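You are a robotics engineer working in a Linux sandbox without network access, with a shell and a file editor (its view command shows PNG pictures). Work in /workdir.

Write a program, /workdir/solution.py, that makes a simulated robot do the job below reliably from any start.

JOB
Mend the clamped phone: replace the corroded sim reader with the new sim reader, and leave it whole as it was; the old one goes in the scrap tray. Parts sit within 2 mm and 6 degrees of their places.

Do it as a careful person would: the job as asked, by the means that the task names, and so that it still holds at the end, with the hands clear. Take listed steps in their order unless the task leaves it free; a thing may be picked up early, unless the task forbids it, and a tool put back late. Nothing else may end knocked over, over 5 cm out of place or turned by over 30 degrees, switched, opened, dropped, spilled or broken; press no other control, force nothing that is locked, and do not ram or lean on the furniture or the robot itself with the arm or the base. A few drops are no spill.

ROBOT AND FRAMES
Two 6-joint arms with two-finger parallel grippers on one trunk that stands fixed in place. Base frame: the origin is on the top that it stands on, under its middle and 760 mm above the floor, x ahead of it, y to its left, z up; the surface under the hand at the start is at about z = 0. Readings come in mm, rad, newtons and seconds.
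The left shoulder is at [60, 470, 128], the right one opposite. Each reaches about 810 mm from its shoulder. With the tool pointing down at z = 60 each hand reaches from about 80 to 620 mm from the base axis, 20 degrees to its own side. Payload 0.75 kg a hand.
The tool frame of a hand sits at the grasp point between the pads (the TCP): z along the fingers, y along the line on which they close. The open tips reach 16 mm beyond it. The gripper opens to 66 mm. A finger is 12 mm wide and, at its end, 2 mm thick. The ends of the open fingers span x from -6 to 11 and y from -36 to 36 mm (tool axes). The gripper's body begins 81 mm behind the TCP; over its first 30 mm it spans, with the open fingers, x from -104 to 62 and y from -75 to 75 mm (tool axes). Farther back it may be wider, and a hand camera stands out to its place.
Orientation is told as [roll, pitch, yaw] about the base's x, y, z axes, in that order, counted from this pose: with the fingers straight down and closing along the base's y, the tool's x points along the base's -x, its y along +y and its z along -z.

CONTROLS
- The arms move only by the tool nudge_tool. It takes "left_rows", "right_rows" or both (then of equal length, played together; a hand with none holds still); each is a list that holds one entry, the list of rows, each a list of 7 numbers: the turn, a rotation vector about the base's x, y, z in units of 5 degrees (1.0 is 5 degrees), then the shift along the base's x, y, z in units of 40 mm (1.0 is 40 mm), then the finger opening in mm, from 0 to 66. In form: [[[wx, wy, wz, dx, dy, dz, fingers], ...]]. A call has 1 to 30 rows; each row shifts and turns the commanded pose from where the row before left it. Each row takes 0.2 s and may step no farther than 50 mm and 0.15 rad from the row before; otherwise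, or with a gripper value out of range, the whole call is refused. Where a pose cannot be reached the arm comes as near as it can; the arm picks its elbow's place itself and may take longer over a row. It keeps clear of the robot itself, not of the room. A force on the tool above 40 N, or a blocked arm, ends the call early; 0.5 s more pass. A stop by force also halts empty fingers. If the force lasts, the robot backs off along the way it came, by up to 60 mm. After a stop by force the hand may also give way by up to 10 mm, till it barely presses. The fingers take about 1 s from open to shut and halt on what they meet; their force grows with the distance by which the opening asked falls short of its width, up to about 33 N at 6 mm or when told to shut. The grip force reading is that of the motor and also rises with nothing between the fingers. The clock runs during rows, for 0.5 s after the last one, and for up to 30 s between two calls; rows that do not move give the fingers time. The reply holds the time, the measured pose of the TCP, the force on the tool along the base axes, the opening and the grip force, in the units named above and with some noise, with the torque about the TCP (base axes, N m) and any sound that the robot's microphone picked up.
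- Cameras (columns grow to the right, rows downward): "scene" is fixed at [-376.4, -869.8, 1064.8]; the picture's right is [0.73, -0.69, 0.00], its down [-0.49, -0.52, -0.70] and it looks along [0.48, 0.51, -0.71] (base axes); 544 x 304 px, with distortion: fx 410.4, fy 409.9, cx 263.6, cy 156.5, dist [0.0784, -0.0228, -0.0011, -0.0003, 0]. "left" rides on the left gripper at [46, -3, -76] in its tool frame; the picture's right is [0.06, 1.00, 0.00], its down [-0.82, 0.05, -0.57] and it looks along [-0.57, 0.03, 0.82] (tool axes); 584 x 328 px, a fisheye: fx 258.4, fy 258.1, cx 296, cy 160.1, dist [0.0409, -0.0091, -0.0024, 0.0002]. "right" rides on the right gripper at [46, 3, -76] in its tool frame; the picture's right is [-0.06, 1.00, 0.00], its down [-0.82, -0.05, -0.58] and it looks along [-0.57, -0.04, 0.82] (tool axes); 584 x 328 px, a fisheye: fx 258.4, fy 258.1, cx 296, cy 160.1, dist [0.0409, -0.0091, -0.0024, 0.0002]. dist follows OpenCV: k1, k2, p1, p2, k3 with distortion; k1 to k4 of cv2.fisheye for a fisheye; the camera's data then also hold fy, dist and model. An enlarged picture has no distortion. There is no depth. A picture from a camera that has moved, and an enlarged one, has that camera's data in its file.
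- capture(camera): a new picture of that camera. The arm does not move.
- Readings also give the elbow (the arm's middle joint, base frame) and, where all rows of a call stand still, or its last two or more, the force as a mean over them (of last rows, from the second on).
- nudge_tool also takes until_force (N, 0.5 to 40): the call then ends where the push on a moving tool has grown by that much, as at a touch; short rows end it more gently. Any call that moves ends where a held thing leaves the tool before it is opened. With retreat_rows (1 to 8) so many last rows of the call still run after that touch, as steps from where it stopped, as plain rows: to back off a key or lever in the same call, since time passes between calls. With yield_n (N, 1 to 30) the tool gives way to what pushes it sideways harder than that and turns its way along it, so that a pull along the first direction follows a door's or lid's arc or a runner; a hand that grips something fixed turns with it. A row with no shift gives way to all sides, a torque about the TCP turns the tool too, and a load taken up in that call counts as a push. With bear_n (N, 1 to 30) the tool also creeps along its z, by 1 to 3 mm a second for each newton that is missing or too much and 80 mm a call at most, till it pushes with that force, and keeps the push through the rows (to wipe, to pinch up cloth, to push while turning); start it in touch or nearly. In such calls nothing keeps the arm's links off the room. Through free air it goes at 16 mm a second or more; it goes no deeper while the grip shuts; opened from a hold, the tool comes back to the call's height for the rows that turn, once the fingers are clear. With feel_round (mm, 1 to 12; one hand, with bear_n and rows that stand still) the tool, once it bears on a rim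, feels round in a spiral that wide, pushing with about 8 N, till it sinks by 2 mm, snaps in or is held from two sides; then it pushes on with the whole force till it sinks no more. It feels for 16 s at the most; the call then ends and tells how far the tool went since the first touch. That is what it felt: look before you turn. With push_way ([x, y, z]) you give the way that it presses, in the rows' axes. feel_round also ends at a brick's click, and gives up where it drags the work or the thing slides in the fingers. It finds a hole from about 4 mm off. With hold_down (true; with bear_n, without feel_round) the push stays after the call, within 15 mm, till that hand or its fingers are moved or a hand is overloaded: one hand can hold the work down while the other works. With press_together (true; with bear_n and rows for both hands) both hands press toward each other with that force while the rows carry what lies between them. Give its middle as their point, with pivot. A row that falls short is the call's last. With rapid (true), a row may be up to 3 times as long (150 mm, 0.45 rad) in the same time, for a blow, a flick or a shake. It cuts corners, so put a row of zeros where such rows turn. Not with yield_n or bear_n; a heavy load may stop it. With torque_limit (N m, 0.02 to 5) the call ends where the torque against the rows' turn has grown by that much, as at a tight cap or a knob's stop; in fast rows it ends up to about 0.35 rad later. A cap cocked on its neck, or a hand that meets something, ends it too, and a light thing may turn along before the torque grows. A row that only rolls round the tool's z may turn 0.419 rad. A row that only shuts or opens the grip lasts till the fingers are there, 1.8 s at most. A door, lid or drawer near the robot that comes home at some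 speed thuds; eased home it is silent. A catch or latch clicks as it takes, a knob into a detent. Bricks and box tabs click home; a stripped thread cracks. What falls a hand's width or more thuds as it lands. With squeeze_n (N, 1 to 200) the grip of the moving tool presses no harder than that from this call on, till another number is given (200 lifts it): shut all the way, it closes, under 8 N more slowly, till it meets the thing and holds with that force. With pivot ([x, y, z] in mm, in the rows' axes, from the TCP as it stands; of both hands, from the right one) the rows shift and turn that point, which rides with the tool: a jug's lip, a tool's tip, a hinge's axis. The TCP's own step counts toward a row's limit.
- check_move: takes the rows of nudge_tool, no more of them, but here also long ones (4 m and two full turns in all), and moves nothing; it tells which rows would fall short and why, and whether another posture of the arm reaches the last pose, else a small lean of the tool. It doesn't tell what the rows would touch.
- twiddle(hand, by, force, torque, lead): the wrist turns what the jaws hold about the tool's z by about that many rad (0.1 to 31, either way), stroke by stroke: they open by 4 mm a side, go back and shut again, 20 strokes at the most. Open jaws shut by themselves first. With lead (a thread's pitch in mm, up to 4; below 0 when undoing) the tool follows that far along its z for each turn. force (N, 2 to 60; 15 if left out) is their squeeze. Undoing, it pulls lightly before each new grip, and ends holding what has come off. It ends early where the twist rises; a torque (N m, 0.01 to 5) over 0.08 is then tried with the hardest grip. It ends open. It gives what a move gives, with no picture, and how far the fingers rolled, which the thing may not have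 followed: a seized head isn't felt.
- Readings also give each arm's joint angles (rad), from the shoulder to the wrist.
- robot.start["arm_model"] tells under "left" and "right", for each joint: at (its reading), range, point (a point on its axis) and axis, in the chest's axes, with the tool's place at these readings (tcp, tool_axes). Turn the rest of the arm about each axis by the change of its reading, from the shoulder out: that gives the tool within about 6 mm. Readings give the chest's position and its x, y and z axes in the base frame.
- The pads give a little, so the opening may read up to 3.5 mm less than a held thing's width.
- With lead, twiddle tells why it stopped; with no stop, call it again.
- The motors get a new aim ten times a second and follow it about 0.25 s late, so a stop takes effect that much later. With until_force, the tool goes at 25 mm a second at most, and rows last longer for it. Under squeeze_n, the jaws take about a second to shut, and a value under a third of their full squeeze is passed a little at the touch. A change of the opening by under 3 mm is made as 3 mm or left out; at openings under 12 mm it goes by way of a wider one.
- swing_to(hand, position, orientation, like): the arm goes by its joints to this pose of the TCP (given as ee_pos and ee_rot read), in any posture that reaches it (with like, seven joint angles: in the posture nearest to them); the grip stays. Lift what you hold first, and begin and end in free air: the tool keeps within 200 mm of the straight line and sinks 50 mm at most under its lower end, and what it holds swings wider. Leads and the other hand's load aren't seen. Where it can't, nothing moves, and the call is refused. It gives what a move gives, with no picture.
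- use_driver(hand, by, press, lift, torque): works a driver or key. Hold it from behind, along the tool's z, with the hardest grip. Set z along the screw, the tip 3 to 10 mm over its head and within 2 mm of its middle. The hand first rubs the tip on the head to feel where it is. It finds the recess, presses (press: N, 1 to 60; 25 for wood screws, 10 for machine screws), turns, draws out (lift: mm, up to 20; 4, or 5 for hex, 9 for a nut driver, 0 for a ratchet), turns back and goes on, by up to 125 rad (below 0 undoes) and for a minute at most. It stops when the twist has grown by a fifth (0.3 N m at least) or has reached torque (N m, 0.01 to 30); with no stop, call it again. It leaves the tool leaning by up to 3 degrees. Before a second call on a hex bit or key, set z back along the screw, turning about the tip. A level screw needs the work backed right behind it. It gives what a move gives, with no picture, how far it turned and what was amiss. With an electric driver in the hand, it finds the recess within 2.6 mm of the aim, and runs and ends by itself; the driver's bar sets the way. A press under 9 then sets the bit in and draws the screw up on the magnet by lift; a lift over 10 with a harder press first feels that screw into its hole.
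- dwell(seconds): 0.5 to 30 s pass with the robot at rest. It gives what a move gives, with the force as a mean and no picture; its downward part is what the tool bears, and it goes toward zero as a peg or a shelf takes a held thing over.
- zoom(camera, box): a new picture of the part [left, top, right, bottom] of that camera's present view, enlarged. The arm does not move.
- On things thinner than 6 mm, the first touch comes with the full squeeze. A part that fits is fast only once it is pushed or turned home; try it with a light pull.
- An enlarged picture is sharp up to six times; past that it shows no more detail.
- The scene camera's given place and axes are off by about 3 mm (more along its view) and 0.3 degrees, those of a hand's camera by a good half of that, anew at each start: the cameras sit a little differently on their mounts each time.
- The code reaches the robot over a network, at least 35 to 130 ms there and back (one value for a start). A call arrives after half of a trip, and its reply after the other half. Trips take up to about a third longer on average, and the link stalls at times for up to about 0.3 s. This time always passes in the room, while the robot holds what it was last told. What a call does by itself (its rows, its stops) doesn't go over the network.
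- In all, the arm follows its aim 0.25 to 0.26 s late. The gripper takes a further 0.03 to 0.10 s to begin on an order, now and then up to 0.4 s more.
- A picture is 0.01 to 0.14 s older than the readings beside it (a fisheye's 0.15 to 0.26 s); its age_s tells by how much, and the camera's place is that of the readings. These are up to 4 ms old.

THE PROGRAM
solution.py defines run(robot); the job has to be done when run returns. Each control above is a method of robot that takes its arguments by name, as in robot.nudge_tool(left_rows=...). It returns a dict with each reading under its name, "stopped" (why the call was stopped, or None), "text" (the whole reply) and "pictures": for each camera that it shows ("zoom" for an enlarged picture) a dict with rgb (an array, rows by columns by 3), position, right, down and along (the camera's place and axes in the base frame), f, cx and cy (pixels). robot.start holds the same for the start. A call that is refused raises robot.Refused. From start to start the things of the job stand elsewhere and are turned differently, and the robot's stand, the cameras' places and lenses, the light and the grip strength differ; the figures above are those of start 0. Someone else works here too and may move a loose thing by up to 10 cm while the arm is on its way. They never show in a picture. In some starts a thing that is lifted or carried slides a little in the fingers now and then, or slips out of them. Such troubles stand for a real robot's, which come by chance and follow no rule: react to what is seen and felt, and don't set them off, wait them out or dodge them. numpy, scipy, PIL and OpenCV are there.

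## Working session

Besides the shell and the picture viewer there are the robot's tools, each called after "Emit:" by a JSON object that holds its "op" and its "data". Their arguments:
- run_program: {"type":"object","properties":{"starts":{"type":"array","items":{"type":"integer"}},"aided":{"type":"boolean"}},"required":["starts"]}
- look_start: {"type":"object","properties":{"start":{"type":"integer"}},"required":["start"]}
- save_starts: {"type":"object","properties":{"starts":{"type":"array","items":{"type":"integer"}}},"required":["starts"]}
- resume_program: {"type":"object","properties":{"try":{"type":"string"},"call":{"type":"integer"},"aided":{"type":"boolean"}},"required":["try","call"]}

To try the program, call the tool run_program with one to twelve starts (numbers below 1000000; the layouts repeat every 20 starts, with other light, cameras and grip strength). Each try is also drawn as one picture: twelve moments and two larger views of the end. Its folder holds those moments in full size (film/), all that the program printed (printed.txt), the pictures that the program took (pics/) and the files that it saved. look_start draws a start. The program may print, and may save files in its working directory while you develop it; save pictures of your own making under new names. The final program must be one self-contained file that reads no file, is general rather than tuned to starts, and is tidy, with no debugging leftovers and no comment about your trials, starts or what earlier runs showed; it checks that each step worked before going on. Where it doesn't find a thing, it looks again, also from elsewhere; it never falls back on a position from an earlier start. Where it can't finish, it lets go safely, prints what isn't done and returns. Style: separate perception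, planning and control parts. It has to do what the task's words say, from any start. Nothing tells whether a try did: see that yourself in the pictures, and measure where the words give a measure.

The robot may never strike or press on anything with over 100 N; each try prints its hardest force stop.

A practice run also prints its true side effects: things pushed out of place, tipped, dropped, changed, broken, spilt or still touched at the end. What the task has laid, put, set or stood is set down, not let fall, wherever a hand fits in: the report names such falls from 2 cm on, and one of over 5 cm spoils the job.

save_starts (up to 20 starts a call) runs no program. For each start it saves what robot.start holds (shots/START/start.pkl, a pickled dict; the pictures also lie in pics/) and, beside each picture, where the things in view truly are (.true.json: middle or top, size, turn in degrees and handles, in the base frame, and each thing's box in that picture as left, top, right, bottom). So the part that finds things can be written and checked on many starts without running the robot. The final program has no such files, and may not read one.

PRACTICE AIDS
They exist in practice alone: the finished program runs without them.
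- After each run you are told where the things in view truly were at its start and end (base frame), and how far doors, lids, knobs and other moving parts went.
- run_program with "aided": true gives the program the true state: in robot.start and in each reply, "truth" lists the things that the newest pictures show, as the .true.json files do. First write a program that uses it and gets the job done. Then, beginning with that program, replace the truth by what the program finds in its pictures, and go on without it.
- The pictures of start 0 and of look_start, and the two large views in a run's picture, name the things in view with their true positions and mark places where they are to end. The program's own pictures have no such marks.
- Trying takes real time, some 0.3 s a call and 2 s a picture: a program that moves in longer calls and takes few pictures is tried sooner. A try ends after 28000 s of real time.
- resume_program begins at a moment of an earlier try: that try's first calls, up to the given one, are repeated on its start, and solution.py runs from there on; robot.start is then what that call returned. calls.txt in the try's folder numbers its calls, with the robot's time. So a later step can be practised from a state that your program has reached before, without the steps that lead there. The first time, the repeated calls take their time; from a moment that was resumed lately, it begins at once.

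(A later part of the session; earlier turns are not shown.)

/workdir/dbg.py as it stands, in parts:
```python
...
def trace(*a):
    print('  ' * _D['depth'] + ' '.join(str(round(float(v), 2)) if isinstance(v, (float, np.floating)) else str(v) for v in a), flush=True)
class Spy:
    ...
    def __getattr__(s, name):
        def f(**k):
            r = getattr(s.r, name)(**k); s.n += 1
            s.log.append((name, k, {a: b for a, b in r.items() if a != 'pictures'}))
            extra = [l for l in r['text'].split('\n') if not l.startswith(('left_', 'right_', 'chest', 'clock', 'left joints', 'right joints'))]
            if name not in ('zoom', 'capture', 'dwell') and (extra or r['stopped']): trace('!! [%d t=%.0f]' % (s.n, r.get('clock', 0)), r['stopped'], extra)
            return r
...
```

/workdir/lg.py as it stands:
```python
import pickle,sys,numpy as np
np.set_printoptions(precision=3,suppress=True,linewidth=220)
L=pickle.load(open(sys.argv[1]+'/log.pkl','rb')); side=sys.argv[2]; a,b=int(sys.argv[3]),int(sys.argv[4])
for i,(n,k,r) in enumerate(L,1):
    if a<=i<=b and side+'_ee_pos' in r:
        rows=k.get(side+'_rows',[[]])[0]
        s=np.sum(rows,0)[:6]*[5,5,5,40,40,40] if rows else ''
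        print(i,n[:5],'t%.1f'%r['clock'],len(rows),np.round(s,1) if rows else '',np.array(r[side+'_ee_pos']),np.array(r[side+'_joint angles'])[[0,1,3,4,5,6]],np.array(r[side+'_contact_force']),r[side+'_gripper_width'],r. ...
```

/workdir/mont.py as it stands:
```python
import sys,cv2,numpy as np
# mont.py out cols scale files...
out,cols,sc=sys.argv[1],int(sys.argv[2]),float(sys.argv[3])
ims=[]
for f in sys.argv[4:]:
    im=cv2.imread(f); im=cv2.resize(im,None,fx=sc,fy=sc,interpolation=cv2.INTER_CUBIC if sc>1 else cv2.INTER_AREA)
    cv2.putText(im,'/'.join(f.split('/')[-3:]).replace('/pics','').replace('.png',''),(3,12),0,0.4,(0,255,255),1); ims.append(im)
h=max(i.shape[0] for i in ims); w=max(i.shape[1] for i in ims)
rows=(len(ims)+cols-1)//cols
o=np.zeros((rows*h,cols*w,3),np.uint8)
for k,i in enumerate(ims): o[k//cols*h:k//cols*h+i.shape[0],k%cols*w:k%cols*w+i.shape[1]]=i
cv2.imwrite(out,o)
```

```bash
cd /workdir && sed -i "s/'left joints', 'right joints'))/'left joints', 'right joints', 'stops so far'))/" dbg.py; cat > tr.sh <<'E'
#!/bin/bash
# tr.sh run pattern n [width]
grep -v "stops so far: .'\]$" runs/$1/trace.txt | sed -n "/$2/,\$p" | grep -v "raised\|^ *-> \(right\|left\)\|#[0-9]* \(fetch\|lift\|release\)" | sed 's/^ *//; s/ cmd-read \[[^]]*\]//; s/  */ /g; s/\(survey [^]]*\] [-0-9.]*\) .*</\1 </' | cut -c1-${4:-150} | head -$3
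E
chmod +x tr.sh; ./tr.sh 029_start0 "fit cover" 90; echo ======; ./tr.sh 029_start9 "fit battery" 150
```

```text
#218 fit cover
#218 pick_up cover <293.8 10.0 24.5 yaw -88.5 tilt 0.5>
send right [294.02 2.9 62.36] F [ 3.4 7.3 -2.9] w 59.8 L -0.7 
m058 cover NO MATCH
Setback: the cover is not where it was.
#222 recover
#223 fit cover
#223 pick_up cover <293.8 10.0 24.5 yaw -88.5 tilt 0.5>
#223 find cover
m059 cover 122 0.72 [-1.08 0.05 -1.26 | 0.3 0.9 0.8]
m060 cover NO MATCH
m061 cover 169 1.0 [1.08 -0.01 -1.19 | -0.1 -1.1 0.8]
m062 cover NO MATCH
send right [ 171.76 -103.14 117.38] F [-0.3 -4. -0.3] w 59.8 L -0.2 
m063 cover 153 1.0 [-1.43 1.46 0.20 | 0.0 0.6 -0.1]
#234 grip right cover <119.2 -67.3 3.3 yaw -89.3 tilt 0.0>
go right ok 2 steps <119.2 -67.3 3.3 yaw -89.3 tilt 0.0> [0.76 -0.05 -0.05 | -0.1 -0.0 -0.1] [-0.8 -7.7 1.1]
send right [120.52 -67.54 2.9 ] F [-0.9 -4.3 0.5] w 46.8 L -0.8 
m064 cover 139 1.0 [-1.24 0.05 0.45 | -0.1 0.4 -0.0]
tip in part [ 7.24 -0.06 4.51] [ 0.15 -0.03 0. ]
#241 lower_into_seat right
m065 cover 140 0.89 [0.03 0.04 0.01 | 0.1 -0.0 -0.0]
tip in part [ 7.21 -0.09 4.5 ] [ 0.02 -0.01 0.01]
m066 phone 40 0.87 [-2.20 -1.20 -0.74 | 0.0 -0.1 -0.2]
survey [292.49 12.11] -88.85 <292.3 12.1 -0.2 yaw -88.7 tilt 0.5>
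m067 cover 130 0.94 [-0.02 -0.09 0.04 | -0.2 0.0 0.0]
tip in part [ 7.23 -0.02 4.46] [ 0.23 -0.02 -0.02]
go right ok 3 steps <292.9 5.4 42.9 yaw -88.8 tilt 1.0> [-0.05 0.34 -0.04 | -0.3 -0.1 0.0] [-4.4 -9.2 -1.2]
send right [294.06 6.44 33.53] F [-3.4 -4.3 6.9] w 46.8 L 0.6 
send right [294.25 7.32 32.09] F [ -5.9 -11.3 19.3] w 46.8 L 1.0 16
send right [294.39 7.33 32.03] F [-4.4 -9.6 5.7] w 46.8 L -0.2 2
send right [294.37 6.94 28.16] F [0.1 0.5 3.1] w 56.9 L 0.3 
#256 seat_error right cover
m068 phone 71 0.96 [1.42 1.27 0.81 | 0.2 -0.1 0.1]
survey [293.5 10.71] -88.7 <293.5 10.8 0.3 yaw -88.7 tilt 0.4>
m069 cover 154 0.91 [-2.16 0.33 3.45 | 0.1 -3.9 -0.2]
m070 cover 154 0.91 [1.48 -0.34 0.28 | -0.0 -4.3 -0.2]
-> [-2.16 0.33 3.45 | 0.1 -3.9 -0.2]
Setback: the cover is not in its seat.
#258 recover
#258 fit cover
#258 pick_up cover <293.6 10.9 24.4 yaw -88.7 tilt 0.4>
send right [293.96 7.89 55.27] F [ 1.6 4.3 -3.1] w 59.8 L 0.5 
m071 cover 153 1.0 [0.36 0.14 -0.13 | 0.0 -0.1 0.0]
#261 grip right cover <294.2 6.7 32.8 yaw -88.9 tilt 0.0>
go right ok 4 steps <294.2 6.7 32.8 yaw -88.9 tilt 0.0> [-0.24 -0.36 -0.32 | -0.1 -0.1 -0.0] [-5.1 -9.1 -0.5]
send right [294.32 6.17 32.43] F [-4. -6.7 1.6] w 46.8 L -0.6 
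m072 cover 138 0.99 [-1.59 -0.00 -0.13 | -0.1 0.3 -0.0]
tip in part [ 7.9 -0.02 4.39] [0.27 3.95 0.01]
#270 lower_into_seat right
m073 cover 153 0.97 [0.13 0.10 0.15 | 0.2 -0.1 -0.0]
tip in part [ 7.78 -0.1 4.23] [0.08 4.1 0.02]
m074 phone 41 0.89 [-1.64 -0.88 -0.65 | -0.1 -0.0 -0.1]
survey [292.77 12.56] -88.88 <292.6 12.5 -0.2 yaw -88.8 tilt 0.4>
m075 cover 128 0.91 [-0.12 -0.13 -0.07 | -0.3 0.1 0.0]
tip in part [ 7.89 -0. 4.31] [0.37 3.97 0.02]
go right ok 7 steps <293.1 5.1 42.8 yaw -88.8 tilt 4.9> [0.08 -0.36 0.72 | 0.3 -0.0 0.1] [-3.7 -6.5 0.9]
send right [294.11 4.58 28.92] F [-4.3 -9.5 3.5] w 46.8 L 0.4 
send right [294.31 4.91 28.41] F [ -5.1 -10.2 16.9] w 46.8 L -1.2 16
send right [294.26 5.02 28.72] F [-2.8 -5.4 7.8] w 46.8 L 0.8 2
send right [295.18 6.43 26.5 ] F [-1.6 -3.5 2.5] w 56.9 L -0.7 
#288 seat_error right cover
m076 phone 75 0.96 [1.16 0.87 0.12 | 0.2 -0.0 0.1]
survey [293.3 11.21] -88.78 <293.3 11.4 0.0 yaw -88.8 tilt 0.3>
m077 cover 170 0.99 [-0.06 0.35 0.78 | 0.1 -0.1 -0.2]
m078 cover 170 0.99 [1.28 -0.36 0.49 | 0.5 -0.2 -0.2]
-> [-0.06 0.35 0.78 | 0.1 -0.1 -0.2]
#290 press_home right cover
send right [294.4 4.63 54.2 ] F [ 3.1 5.9 -1.3] w 0.0 L 0.6 
go right ok 4 steps <293.4 11.6 43.0 yaw -88.8 tilt 0.3> [-0.05 0.12 1.48 | 0.2 -0.0 -0.0] [-2.8 -5.7 1.9]
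!! [296 t=660] None ['heard: snap']
send right [294.16 12.95 38.1 ] F [-2.6 -6.6 23.5] w 0.0 L 0.5 22
send right [294.21 13.05 38.13] F [-3.9 -7.5 7.6] w 0.0 L 0.7 2
send right [293.69 12.04 65.03] F [ 4.5 12.3 -1.2] w 59.0 L 0.6 
#300 seat_error right cover
m079 phone 91 1.0 [-0.54 0.56 -0.43 | 0.1 -0.0 0.0]
survey [293.83 11.84] -88.77 <293.8 12.1 -0.2 yaw -88.8 tilt 0.3>
m080 cover 151 1.0 [0.22 -0.07 -0.13 | 0.0 -0.2 -0.1]
m081 cover 151 1.0 [-0.34 0.08 -1.10 | -0.0 -0.0 0.1]
-> [0.22 -0.07 -0.13 | 0.0 -0.2 -0.1]
The phone is mended.
#302 clear_hands
======
#189 fit battery
#189 pick_up battery <340.9 -43.6 30.1 yaw -89.7 tilt 0.2>
send right [340.06 -41.37 57.32] F [ 1.3 3. -3.1] w 48.0 L -0.7 
m049 battery 86 1.0 [-1.75 1.31 -0.33 | 0.5 -0.3 -0.1]
#194 grip right battery <241.6 -19.1 0.6 yaw -89.7 tilt 0.0>
go right ok 2 steps <241.6 -19.1 0.6 yaw -89.7 tilt 0.0> [-0.03 -0.39 -0.06 | -0.4 0.2 -0.1] [-3.4 -5.4 0.2]
send right [242.19 -19.36 0.58] F [-2.5 -7.8 1.1] w 34.7 L -0.1 
m050 battery 70 0.95 [1.45 0.08 -0.05 | 0.4 0.4 -0.1]
tip in part [-1.47 -0.04 2.18] [-1.17 -0.33 0.09]
#201 lower_into_seat right
m051 battery 73 0.99 [-0.22 0.07 -0.34 | -0.2 -0.4 -0.1]
tip in part [-1.23 -0.13 2.53] [-0.94 0.03 0.16]
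m052 phone 90 1.0 [0.19 0.47 -0.39 | 0.2 0.1 -0.0]
survey [341.22 -36.7 ] -89.72 <341.2 -36.7 -0.1 yaw -89.7 tilt 0.1>
go right ok 1 steps <341.3 -42.4 42.4 yaw -89.6 tilt 1.0> [0.45 0.68 -0.06 | 0.1 -0.0 -0.2] [ -6.6 -10.3 -1.1]
m053 battery 73 1.0 [0.23 -0.02 0.26 | -0.1 0.1 0.0]
tip in part [-1.46 -0.11 2.27] [-0.79 -0.06 0.12]
m054 phone 77 0.87 [-0.11 -0.22 -0.02 | 0.1 0.0 -0.1]
survey [340.95 -36.64] -89.77 <341.0 -36.7 -0.1 yaw -89.8 tilt 0.1>
go right ok 2 steps <340.9 -42.2 40.6 yaw -89.7 tilt 0.7> [-0.17 0.34 -0.35 | 0.0 0.0 -0.1] [-5.9 -9.7 -0.7]
send right [342.82 -42.44 35.8 ] F [-3. -4.5 6.1] w 34.7 L 0.0 
send right [343.81 -42.43 35.47] F [-2.5 -5. 18.7] w 34.7 L 0.2 16
send right [343.5 -42.59 35.18] F [-3.2 -5.2 7. ] w 34.7 L 0.4 2
send right [343.59 -42.39 35.18] F [0.4 1.6 0.8] w 44.9 L 0.1 
#215 seat_error right battery
m055 phone 124 0.9 [-0.36 0.05 0.28 | -0.0 -0.0 0.1]
survey [340.92 -36.38] -89.73 <340.9 -36.4 0.1 yaw -89.7 tilt 0.1>
m056 battery 86 1.0 [-1.02 1.89 3.56 | 0.4 0.3 -0.2]
m057 battery 86 1.0 [-1.57 -0.80 0.67 | 0.0 0.1 0.1]
-> [-1.02 1.89 3.56 | 0.4 0.3 -0.2]
Setback: the battery is not in its seat.
#217 recover
#217 fit battery
#217 pick_up battery <340.9 -43.5 30.0 yaw -89.7 tilt 0.1>
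send right [345.42 -42.08 63.66] F [ 5.3 8.3 -2.5] w 48.0 L 0.5 
m058 battery 86 1.0 [0.06 -0.06 -0.39 | 0.2 0.1 -0.0]
#220 grip right battery <342.8 -42.5 35.4 yaw -90.0 tilt 0.0>
go right ok 4 steps <342.8 -42.5 35.4 yaw -90.0 tilt 0.0> [-0.77 0.48 -0.19 | 0.0 0.1 -0.1] [ -6.4 -10.1 -1.7]
send right [342.2 -42.17 35.18] F [-5.7 -8.5 0.9] w 34.7 L -0.8 
m059 battery 69 0.93 [2.07 0.06 -0.01 | 0.4 0.3 -0.3]
tip in part [-2.1 -0.04 2.01] [-0.92 -0.8 0.26]
#229 lower_into_seat right
m060 battery 74 1.0 [-0.24 0.07 -0.24 | -0.2 -0.6 -0.1]
tip in part [-1.83 -0.12 2.27] [-0.73 -0.19 0.33]
m061 phone 83 1.0 [0.06 0.06 -0.03 | 0.0 -0.0 -0.1]
survey [340.96 -36.45] -89.78 <341.0 -36.5 0.0 yaw -89.8 tilt 0.1>
go right ok 1 steps <341.0 -41.5 42.2 yaw -89.5 tilt 0.6> [0.06 0.43 -0.56 | -0.1 0.1 -0.2] [-2.9 -5. 0.4]
m062 battery 73 1.0 [0.30 -0.03 0.25 | -0.2 0.3 0.1]
tip in part [-2.14 -0.09 2.01] [-0.54 -0.45 0.27]
m063 phone 82 0.93 [-0.06 0.30 -0.32 | 0.0 0.0 0.0]
survey [341.2 -36.45] -89.77 <341.2 -36.4 -0.2 yaw -89.8 tilt 0.1>
go right ok 3 steps <341.1 -41.3 40.3 yaw -89.5 tilt 0.3> [-0.17 -0.35 -0.90 | -0.1 0.1 0.1] [ -7. -11.5 -1.2]
send right [341.24 -42.25 35.32] F [ -9.2 -14.2 4.8] w 34.7 L 0.0 
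send right [341.88 -41.6 32.71] F [-3. -4.4 17.3] w 34.7 L -0.1 16
send right [341.97 -41.53 32.72] F [-5. -8.1 8.5] w 34.7 L -0.6 2
send right [342.11 -41.52 32.82] F [0. 0.2 0.4] w 44.9 L 0.7 
#242 seat_error right battery
m064 phone 115 0.87 [-0.34 -0.37 0.42 | -0.0 -0.0 0.0]
survey [340.79 -36.14] -89.76 <340.8 -36.2 0.1 yaw -89.8 tilt 0.0>
m065 battery 86 1.0 [-1.20 0.52 1.60 | 0.5 3.8 0.0]
m066 battery 86 1.0 [-1.63 -0.76 0.92 | 0.5 4.0 -0.1]
-> [-1.20 0.52 1.60 | 0.5 3.8 0.0]
#244 press_home right battery
send right [344.86 -40.38 62.84] F [ 9. 13.8 -0.9] w 0.0 L -0.1 
go right ok 3 steps <340.8 -43.2 40.8 yaw -89.8 tilt 0.0> [0.72 -0.58 -0.27 | -0.2 0.2 0.0] [ -6.9 -10.9 -0.3]
send right [343.03 -41.58 38.06] F [-5.6 -8.6 22.1] w 0.0 L 1.2 22
send right [342.4 -42.35 36.01] F [-3.3 -4.7 8.8] w 0.0 L -0.2 2
send right [339.6 -43.18 60.85] F [-0.4 -1.5 -4.5] w 48.4 L 0.3 
#253 seat_error right battery
m067 phone 125 1.0 [-0.28 0.17 -0.10 | 0.0 0.1 0.1]
survey [340.9 -35.94] -89.7 <340.9 -35.9 -0.0 yaw -89.7 tilt 0.1>
m068 battery 86 1.0 [-0.45 0.32 -0.05 | 0.5 -0.1 0.4]
m069 battery 86 1.0 [0.69 -0.10 -1.75 | 0.0 -3.8 0.5]
-> [-0.45 0.32 -0.05 | 0.5 -0.1 0.4]
#255 fit cover
#255 pick_up cover <340.9 -36.0 24.1 yaw -89.7 tilt 0.1>
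send right [339.98 -42.68 62. ] F [ 4.3 5.7 -2.2] w 59.3 L -0.2 
m070 cover 151 1.0 [-0.58 0.59 -0.43 | -0.0 -0.8 -0.0]
#261 grip right cover <238.5 -144.4 3.5 yaw -90.0 tilt 0.0>
go right ok 2 steps <238.5 -144.4 3.5 yaw -90.0 tilt 0.0> [0.36 -0.40 -0.14 | 0.1 -0.0 -0.3] [-4. -6.5 0.2]
send right [ 239.16 -144.64 3.77] F [-5.1 -7.5 0.6] w 46.8 L -0.5 
m071 cover 137 1.0 [1.18 0.10 -0.26 | -0.1 0.1 -0.1]
tip in part [ 4.84 -0.08 5.08] [-0.14 0.3 0.08]
#269 lower_into_seat right
m072 cover 155 0.99 [0.11 0.04 0.09 | 0.1 -0.1 0.0]
tip in part [ 4.74 -0.12 4.99] [-0.25 0.39 0.08]
m073 phone NO MATCH
m074 cover 153 0.97 [-0.02 0.03 0.00 | 0.0 0.0 -0.0]
tip in part [ 4.75 -0.15 4.99] [-0.26 0.37 0.1 ]
m075 phone NO MATCH
Setback: the phone is not where it was.
#273 recover
send right [277.6 -84.13 59.12] F [-3.7 -5.6 -0.7] w 46.8 L 0.7 
#274 fit cover
#274 find phone
#274 set_down right <241.4 -136.5 0.0 yaw -89.7 tilt 0.0>
send right [ 241.73 -141.35 3.91] F [-3.8 -7.4 1.5] w 46.8 L 0.4 
send right [ 241.94 -141.28 4.02] F [-0.7 -1.3 -0.1] w 56.9 L 0.2 
m076 cover 151 1.0 [-1.76 -0.42 -0.23 | 0.2 -0.4 0.2]
m077 phone 267 1.0 [0.90 -0.53 2.66 | -0.2 -0.1 0.4]
m078 phone 267 1.0 [7.89 -1.03 15.64 | -0.2 -0.1 0.4]
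survey [341.15 -34.77] -89.61 <341.1 -34.8 0.0 yaw -89.6 tilt 0.2>
#287 pick_up cover <341.2 -34.7 24.1 yaw -89.6 tilt 0.2>
send right [338.86 -81.16 123.78] F [ 0.1 -1.2 -0.5] w 60.1 L 0.0 
m079 cover 149 1.0 [-0.16 0.25 -0.06 | 0.1 0.0 0.0]
#293 grip right cover <241.7 -140.7 3.6 yaw -89.6 tilt 0.0>
go right ok 1 steps <241.7 -140.7 3.6 yaw -89.6 tilt 0.0> [0.32 0.01 -0.36 | 0.0 0.1 0.1] [-3.6 -7. 1.1]
send right [ 242.64 -140.67 3.22] F [-4.1 -6.5 0.3] w 46.8 L 0.3 
m080 cover 133 1.0 [1.72 0.11 -0.28 | -0.1 0.2 -0.2]
tip in part [ 4.29 -0.08 4.9 ] [-0.26 0.15 0.18]
#299 lower_into_seat right
m081 cover 155 0.99 [0.12 0.07 0.13 | 0.1 -0.1 -0.0]
tip in part [ 4.18 -0.14 4.76] [-0.38 0.27 0.18]
m082 phone NO MATCH
m083 cover 155 0.99 [-0.00 0.02 0.01 | 0.0 -0.0 -0.0]
tip in part [ 4.19 -0.15 4.75] [-0.4 0.28 0.19]
m084 phone 35 0.92 [0.55 0.17 -0.44 | 0.1 0.0 -0.1]
survey [341.41 -35.12] -89.67 <341.5 -35.1 -0.2 yaw -89.7 tilt 0.1>
m085 cover 128 0.96 [-0.12 -0.08 -0.10 | -0.1 0.1 0.0]
tip in part [ 4.3 -0.08 4.86] [-0.32 0.16 0.14]
go right ok 6 steps <341.7 -39.0 43.2 yaw -89.5 tilt 1.3> [0.06 0.16 0.55 | 0.1 0.1 -0.0] [-5.8 -7.7 0.5]
send right [342.3 -38.92 32.29] F [-11.2 -14.7 6.6] w 46.8 L -0.1 
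send right [342.54 -38.78 32.08] F [-6. -7.1 18.5] w 46.8 L -0.5 16
send right [342.4 -38.62 32.19] F [ -6.6 -11. 7.2] w 46.8 L 0.5 2
send right [342.51 -38.62 33.19] F [2.1 1.7 1.2] w 56.9 L 0.3 
#319 seat_error right cover
m086 phone 69 1.0 [0.61 -0.10 0.44 | 0.1 0.1 -0.0]
survey [341.38 -35.65] -89.69 <341.4 -35.7 0.1 yaw -89.7 tilt 0.1>
m087 cover 150 1.0 [-2.12 0.37 3.62 | 0.1 -4.0 0.1]
m088 cover 150 1.0 [-0.77 -0.76 0.50 | 0.3 -3.8 0.2]
-> [-2.12 0.37 3.62 | 0.1 -4.0 0.1]
Setback: the cover is not in its seat.
#321 recover
#321 fit cover
#321 pick_up cover <341.3 -35.7 24.2 yaw -89.7 tilt 0.1>
send right [342.85 -38.82 58.11] F [-2.7 -4.3 0.1] w 60.1 L -0.1 
m089 cover 149 1.0 [-0.10 0.03 0.08 | -0.0 -0.0 0.0]
#324 grip right cover <341.8 -39.5 32.9 yaw -89.6 tilt 0.0>
go right ok 2 steps <341.8 -39.5 32.9 yaw -89.6 tilt 0.0> [0.13 0.40 0.28 | 0.0 -0.1 0.1] [-7. -9.1 0.1]
send right [342.29 -38.94 32.69] F [-0.6 -2. 4.1] w 46.8 L 0.7 
m090 cover 137 1.0 [1.96 0.04 0.15 | -0.2 0.2 -0.1]
tip in part [ 4.38 -0.03 4.71] [0.06 3.87 0.14]
#331 lower_into_seat right
m091 cover 140 0.89 [0.04 0.14 0.01 | 0.4 -0.0 -0.0]
tip in part [ 4.34 -0.14 4.7 ] [-0.32 3.89 0.17]
m092 phone 36 0.92 [-0.67 0.71 -0.03 | -0.0 0.0 -0.0]
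survey [341.93 -35.17] -89.72 <342.0 -35.1 0.0 yaw -89.7 tilt 0.1>
m093 cover 131 0.96 [-0.07 -0.12 -0.05 | -0.3 0.1 0.1]
tip in part [ 4.4 -0.05 4.75] [-0.05 3.82 0.12]
go right ok 3 steps <342.1 -39.2 43.4 yaw -89.6 tilt 5.1> [-0.07 0.18 1.05 | -0.0 -0.0 0.1] [ -6.4 -10.2 -1.6]
```

```bash
cd /workdir; grep -n "Setback:\|stopped in\|heard" runs/029_start1/trace.txt | grep -v raised | cut -c1-220 | head -20; ./tr.sh 029_start1 "fit cover" 400 | grep -v "^send\|survey\|tip in" | sed -n '1,75p'
```

```text
47:      !! [52 t=101] None ['heard: pop']
79:      !! [81 t=156] stopped in row 8 (right hand): the arm was blocked; the commanded pose is now the measured one ['stops so far: 1', 'stopped in row 8 (right hand): the arm was blocked; the commanded pose is now the
82:Setback: the right arm was stopped: stopped in row 8 (right hand): the arm was blocked; the commanded pose is now the measured one.
104:Setback: the battery is not where it was.
175:      !! [138 t=285] None ['heard: pop', 'stops so far: 1']
275:      !! [196 t=411] None ['heard: snap', 'stops so far: 1']
398:Setback: the phone is not where it was.
471:Setback: the cover is not in its seat.
525:Setback: the cover is not in its seat.
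579:Setback: the cover is not in its seat.
631:Setback: the cover is not in its seat.
687:Setback: the cover is not in its seat.
740:Setback: the cover is not in its seat.
775:Setback: the cover has slid in the fingers.
#241 fit cover
#241 pick_up cover <347.1 1.9 24.2 yaw -90.7 tilt 0.1>
m063 cover 149 1.0 [0.82 0.63 -0.50 | -0.1 -1.0 0.2]
#245 grip right cover <245.8 -72.8 3.8 yaw -91.2 tilt 0.0>
go right ok 2 steps <245.8 -72.8 3.8 yaw -91.2 tilt 0.0> [0.47 -0.34 0.31 | 0.1 -0.1 0.2] [-4. -6.8 -0.2]
m064 cover 137 1.0 [0.36 0.03 0.88 | -0.3 0.5 -0.1]
#252 lower_into_seat right
m065 cover 146 0.91 [0.10 0.09 0.15 | 0.2 -0.1 -0.0]
m066 phone NO MATCH
m067 cover 150 0.96 [0.01 -0.00 -0.01 | 0.0 -0.0 0.0]
m068 phone NO MATCH
Setback: the phone is not where it was.
#256 recover
#257 fit cover
#257 find phone
#257 set_down right <246.2 -66.9 0.0 yaw -90.7 tilt 0.0>
m069 cover 149 1.0 [-0.65 0.56 -0.59 | 0.2 -0.4 0.0]
m070 phone 238 0.96 [0.51 -0.58 1.73 | -0.6 -0.4 -0.6]
m071 phone 237 0.95 [6.98 -1.08 14.69 | -0.6 -0.4 -0.6]
m072 phone 236 0.95 [15.02 -1.42 27.66 | -0.7 -0.4 -5.6]
#270 pick_up cover <349.1 3.5 23.8 yaw -90.5 tilt 0.6>
m073 cover 151 1.0 [-1.62 1.24 0.43 | 0.1 0.2 0.2]
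#274 grip right cover <249.5 -70.9 4.5 yaw -90.8 tilt 0.0>
go right ok 1 steps <249.5 -70.9 4.5 yaw -90.8 tilt 0.0> [-0.20 -0.77 -0.38 | -0.0 -0.1 -0.1] [-3. -6.5 1.6]
m074 cover 137 1.0 [0.32 0.05 0.23 | -0.2 0.5 0.0]
#280 lower_into_seat right
m075 cover 152 0.95 [0.11 0.08 0.15 | 0.3 -0.1 -0.0]
m076 phone 35 0.9 [-0.66 -0.82 0.89 | 0.0 0.1 0.1]
m077 cover 134 0.98 [-0.09 -0.12 -0.06 | -0.3 0.0 0.1]
go right ok 1 steps <348.2 -1.5 43.3 yaw -90.5 tilt 0.6> [-0.07 0.17 -0.92 | -0.0 0.2 0.1] [ -8.4 -12.5 -1.8]
#293 seat_error right cover
m078 phone 71 1.0 [0.69 0.44 0.04 | 0.2 0.2 -0.1]
m079 cover 153 1.0 [-2.06 0.32 3.85 | 0.5 -4.0 -0.0]
m080 cover 153 1.0 [-0.02 0.62 -0.09 | 0.5 -4.1 -0.3]
-> [-2.06 0.32 3.85 | 0.5 -4.0 -0.0]
Setback: the cover is not in its seat.
#295 recover
#295 fit cover
#295 pick_up cover <348.4 3.1 24.3 yaw -90.6 tilt 0.3>
m081 cover 150 1.0 [0.11 -0.18 0.00 | -0.1 -0.1 -0.0]
#298 grip right cover <348.5 -1.0 33.1 yaw -90.6 tilt 0.0>
go right ok 2 steps <348.5 -1.0 33.1 yaw -90.6 tilt 0.0> [0.56 -0.30 0.11 | -0.2 0.1 0.0] [-2.3 -1.5 1.1]
m082 cover 137 1.0 [0.46 0.03 0.27 | -0.1 0.4 -0.0]
#305 lower_into_seat right
m083 cover 140 0.89 [0.05 0.12 0.01 | 0.3 -0.0 -0.1]
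m084 phone 36 0.88 [-1.04 -0.33 0.06 | -0.0 0.0 0.2]
m085 cover 131 0.96 [-0.04 -0.13 0.04 | -0.3 0.0 0.0]
go right ok 2 steps <348.0 -1.7 43.1 yaw -90.3 tilt 4.8> [0.22 0.05 1.11 | 0.1 -0.1 0.3] [-4.9 -6.9 0.5]
#319 seat_error right cover
m086 phone 70 0.99 [0.54 0.45 0.05 | 0.2 -0.0 -0.2]
m087 cover 153 0.94 [-2.18 0.39 3.74 | 0.3 -4.0 0.0]
m088 cover 153 0.94 [-0.17 0.75 -0.18 | 0.4 -4.1 -0.1]
-> [-2.18 0.39 3.74 | 0.3 -4.0 0.0]
Setback: the cover is not in its seat.
#321 recover
#321 fit cover
#321 pick_up cover <348.2 3.3 24.2 yaw -90.6 tilt 0.1>
m089 cover 149 1.0 [0.06 0.00 -0.11 | -0.0 -0.1 0.0]
#324 grip right cover <348.6 -0.5 32.8 yaw -90.6 tilt 0.0>
go right ok 2 steps <348.6 -0.5 32.8 yaw -90.6 tilt 0.0> [0.46 -0.35 0.33 | 0.1 0.0 0.0] [ -7.1 -11. -0.7]
m090 cover 136 1.0 [0.75 0.05 1.46 | -0.1 0.2 -0.2]
#331 lower_into_seat right
m091 cover 140 0.89 [0.07 0.09 0.04 | 0.2 -0.1 -0.0]
m092 phone 35 0.92 [-0.87 -0.47 0.26 | 0.0 0.1 0.2]
m093 cover 130 0.96 [-0.07 -0.11 -0.03 | -0.2 0.1 0.0]
go right ok 2 steps <347.7 -1.3 42.3 yaw -90.3 tilt 5.0> [0.43 -0.14 0.70 | -0.0 0.0 0.1] [-5.5 -9.9 -0.6]
#345 seat_error right cover
m094 phone 70 0.99 [0.97 0.66 -0.61 | 0.1 0.3 -0.0]
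m095 cover 153 0.93 [-2.49 0.39 4.04 | 0.2 -4.4 -0.1]
m096 cover 153 0.93 [0.22 0.15 0.20 | 0.2 -4.3 -0.1]
-> [-2.49 0.39 4.04 | 0.2 -4.4 -0.1]
Setback: the cover is not in its seat.
#347 recover
#347 fit cover
#347 pick_up cover <348.0 2.8 23.9 yaw -90.5 tilt 0.3>
```

```bash
cd /workdir && R=runs/029_start1; sed -n '74,106p' $R/trace.txt | grep -v "raised\|stops so far: .'\]$" | sed 's/^ *//; s/  */ /g' | cut -c1-150; python3 lg.py $R right 78 84 | cut -c1-200;  python3 lg.py $R left 80 81 | cut -c1-200; sed -n '/m076 phone/,/seat_error/p' $R/trace.txt | grep send | sed 's/^ *//; s/  */ /g' | cut -c1-100 | head -5; python3 mont.py pics/a.png 3 0.75 $R/m078.jpg $R/m079.jpg $R/m077.jpg
```

```text
m024 battery 76 1.0 [-0.51 -0.02 -0.28 | 0.3 -0.0 -0.1]
tip in part [0.5 0.03 2.18] [-0.19 -0.28 0.07]
#80 fetch battery <246.0 54.3 0.0 yaw -90.8 tilt 0.0>
-> right
#80 set_down right <246.0 54.3 0.0 yaw -90.8 tilt 0.0>
!! [81 t=156] stopped in row 8 (right hand): the arm was blocked; the commanded pose is now the measured one ['stops so far: 1', 'stopped in row 8 (ri
Setback: the right arm was stopped: stopped in row 8 (right hand): the arm was blocked; the commanded pose is now the measured one.
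#81 recover
send right [325.89 10.65 46.86] F [5. 8.2 4. ] w 34.8 cmd-read [-0.1 0. 0. ] L 1.5 
#82 lay_aside battery
#82 fetch battery <246.0 54.3 0.0 yaw -90.8 tilt 0.0>
-> right
#82 set_down right <246.0 54.3 0.0 yaw -90.8 tilt 0.0>
send right [246.76 52. 1.49] F [-2.9 -6.4 10.4] w 34.8 cmd-read [ 1.73 -3.22 -14.62] L 0.1 
#87 release right
send right [242.95 52.53 1.66] F [ -6.7 -12.4 9.6] w 44.3 cmd-read [ 5.62 -3.73 -14.8 ] L 0.9 
m025 battery NO MATCH
Setback: the battery is not where it was.
#92 recover
78 nudge t152.5 6 [ 0.1 -0.1  0.  -0.1 -0.1  4. ] [340.3   1.5  64.7] [1.014 0.735 0.993 0.056 1.379 2.578] [ 4.4  7.6 -2.5] 34.8 
79 dwell t153.7 0  [340.3   1.6  65.2] [1.014 0.733 0.993 0.056 1.379 2.578] [ 4.1  7.7 -2.6] 34.8 
81 nudge t155.9 10 [  -2.6    2.3    0.4 -106.7   56.4  -14.2] [317.7  16.6  65.7] [1.079 0.78  0.906 0.016 1.459 2.777] [5.7 8.9 2.9] 34.8 
82 nudge t157.3 4 [0. 0. 0. 0. 0. 0.] [317.8  16.6  65.7] [1.077 0.78  0.906 0.016 1.459 2.777] [5.  8.2 4. ] 34.8 
83 nudge t159.7 9 [  2.4   1.8   7.5 -81.1  42.4   2. ] [236.   56.5  68.7] [1.229 0.778 0.897 0.056 1.449 2.794] [-3.8 -9.5 -1.1] 34.8 
84 nudge t161.6 7 [ -0.3   0.2  -0.6   5.   -1.5 -43.9] [239.6  59.8  34.9] [1.223 0.808 0.958 0.059 1.339 2.791] [0.8 4.2 7.7] 34.8 
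81 nudge t155.9 0  [341.   46.6  25.4] [ 0.777  0.452  1.869  1.203  0.597 -1.815] [-2.8  3.9  2.9] 59.3 
send right [348.08 -0.95 35.35] F [-0.4 1.3 7.7] w 46.9 cmd-read [ 2.45 -0.22 3.48] L -0.3 
send right [348.12 -0.47 32.41] F [-2. -3.3 17.4] w 46.9 cmd-read [ 2.39 -0.7 6.4 ] L 0.1 16
send right [348.11 -0.52 32.55] F [ -5.7 -10.3 5. ] w 46.9 cmd-read [ 2.41 -0.65 6.28] L -0.5 2
send right [347.92 -1.09 28.22] F [ -7.6 -12.5 -1. ] w 56.9 cmd-read [ 2.59 -0.1 10.65] L 0.7 
```

View /workdir/pics/a.png

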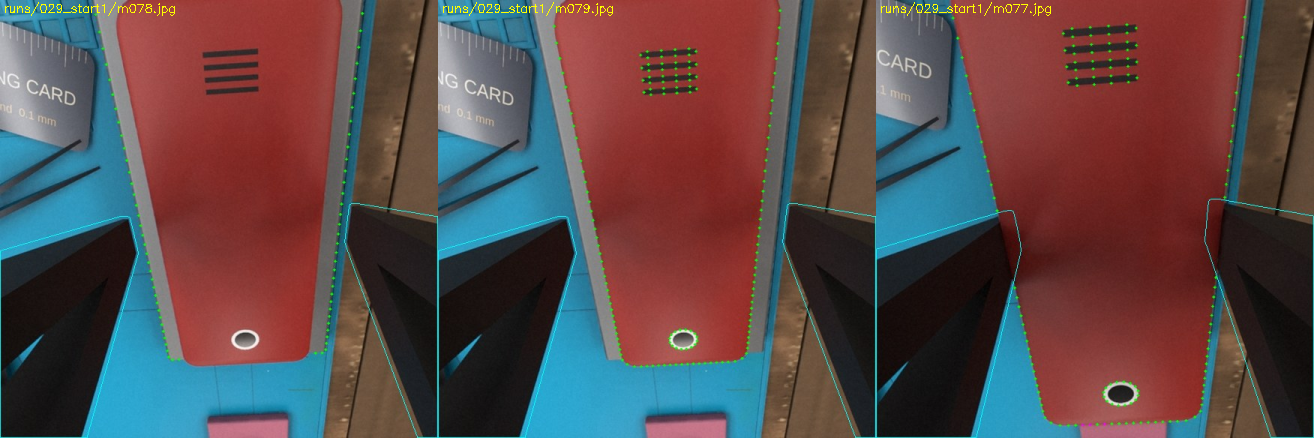

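```bash
cd /workdir && R=runs/029_start1; python3 lg.py $R right 84 92 | cut -c1-200; python3 lg.py $R left 78 79 | cut -c1-200; ./tr.sh 029_start1 "#92 recover" 28; python3 mont.py pics/a.png 3 0.7 $R/m025.jpg $R/m026.jpg  $R/m024.jpg
```

```text
84 nudge t161.6 7 [ -0.3   0.2  -0.6   5.   -1.5 -43.9] [239.6  59.8  34.9] [1.223 0.808 0.958 0.059 1.339 2.791] [0.8 4.2 7.7] 34.8 
85 nudge t165.2 15 [-0.6  0.   0.3  0.3 -0.9 -4.9] [239.1  60.6  32.5] [1.223 0.81  0.963 0.065 1.33  2.782] [-4.  -8.1  6.9] 34.8 
86 nudge t168.8 15 [-1.2  0.1 -0.  -1.3 -2.7 -4.9] [238.8  57.8  28.2] [1.225 0.817 0.965 0.054 1.339 2.791] [-1.2 -0.4  8. ] 34.8 
87 nudge t171.2 9 [-0.6  0.2 -0.   0.  -0.1 -7.8] [238.7  56.6  20.7] [1.225 0.833 0.96  0.054 1.342 2.787] [-2.9 -6.4 10.4] 34.8 
88 nudge t172.8 4 [0. 0. 0. 0. 0. 0.] [234.9  57.2  20.9] [1.23  0.836 0.953 0.058 1.354 2.798] [ -6.7 -12.4   9.6] 44.3 
89 nudge t174.8 7 [ 1.8 -0.4  0.2  0.7  4.  43.1] [237.5  55.3  34.8] [1.225 0.833 0.911 0.058 1.414 2.789] [ 0.8  2.3 -4.8] 44.8 
90 nudge t176.5 6 [ 0.9 -0.3 -0.  -3.6  1.8 12.3] [237.7  58.   50.7] [1.225 0.812 0.899 0.059 1.426 2.789] [ 4.7 12.3 -2.3] 44.8 
91 dwell t177.7 0  [237.7  58.   51. ] [1.225 0.81  0.899 0.059 1.426 2.789] [ 4.9 11.2 -1.2] 44.8 
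78 nudge t152.5 0  [340.7  41.3  25.4] [ 0.789  0.457  1.864  1.222  0.581 -1.812] [-1.  -0.3 20.3] 59.2 
79 dwell t153.7 0  [340.7  41.3  25.4] [ 0.789  0.457  1.864  1.222  0.581 -1.812] [-1.1 -0.5 20.2] 59.2 
#92 recover
#93 lay_aside battery
#93 pick_up battery <246.0 54.3 0.0 yaw -90.8 tilt 0.0>
#93 find battery
send left [351.61 31.1 19.35] F [-0.9 1. 4.8] w 59.2 L 4.8 1
m026 battery 86 1.0 [-0.34 -0.10 -1.12 | 0.6 -0.3 -0.1]
send right [250.08 13.86 129.46] F [ 2.5 5.5 -1.4] w 47.8 L -2.4 
m027 battery 86 1.0 [-0.50 -0.81 0.44 | 0.2 0.1 0.0]
#105 grip right battery <246.3 45.3 2.7 yaw -90.1 tilt 0.0>
go right ok 1 steps <246.3 45.3 2.7 yaw -90.1 tilt 0.0> [0.57 -0.37 -0.02 | -0.2 0.0 0.1] [0. 2.6 1.9]
send right [246.88 44.95 2.59] F [-3.3 -6.2 1.7] w 34.8 L -0.5 
m028 battery 70 0.93 [0.57 0.04 0.41 | 0.0 0.4 -0.1]
tip in part [-0.58 -0.01 1.77] [-0.84 -0.28 0.11]
#111 set_down right <246.0 54.3 0.0 yaw -90.8 tilt 0.0>
send right [245.84 54.55 3.02] F [-2.6 -7.1 4.4] w 34.8 L -1.8 
send right [246.51 54.26 1.88] F [-1.6 -3.3 5. ] w 44.8 L -0.4 
m029 battery 86 1.0 [-1.10 0.52 -0.64 | 0.7 -0.1 0.1]
#118 scrap old SIM reader
#118 take_out old SIM reader
send left [300.72 248.33 196.05] F [ 0.4 -1.5 0.6] w 59.0 L 0.6 
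m030 phone 152 0.91 [-0.49 0.64 0.20 | 0.4 0.2 0.2]
survey [346.08 2.44] -90.6 <346.1 2.7 0.2 yaw -90.6 tilt 0.5>
go left ok 1 steps <346.5 40.7 20.1 yaw 89.4 tilt 44.7> [-0.06 -0.87 0.85 | 0.0 0.1 -0.2] [-4.3 3.2 2.8]
send left [351.98 30.81 19.3 ] F [-3.8 4.1 19.6] w 59.2 L 19.6 18 18
send right [ 281.44 -245.51 175.13] F [-0.1 -0.3 -2.5] w 27.8 L 20.4 18 
m031 phone 123 0.94 [0.28 -0.55 -0.08 | -0.3 -0.2 -0.2]
survey [345.49 2.24] -90.81 <345.5 2.3 0.1 yaw -90.8 tilt 0.2>
#134 grip right old SIM reader <345.4 -4.9 27.6 yaw 89.2 tilt 0.0>
```

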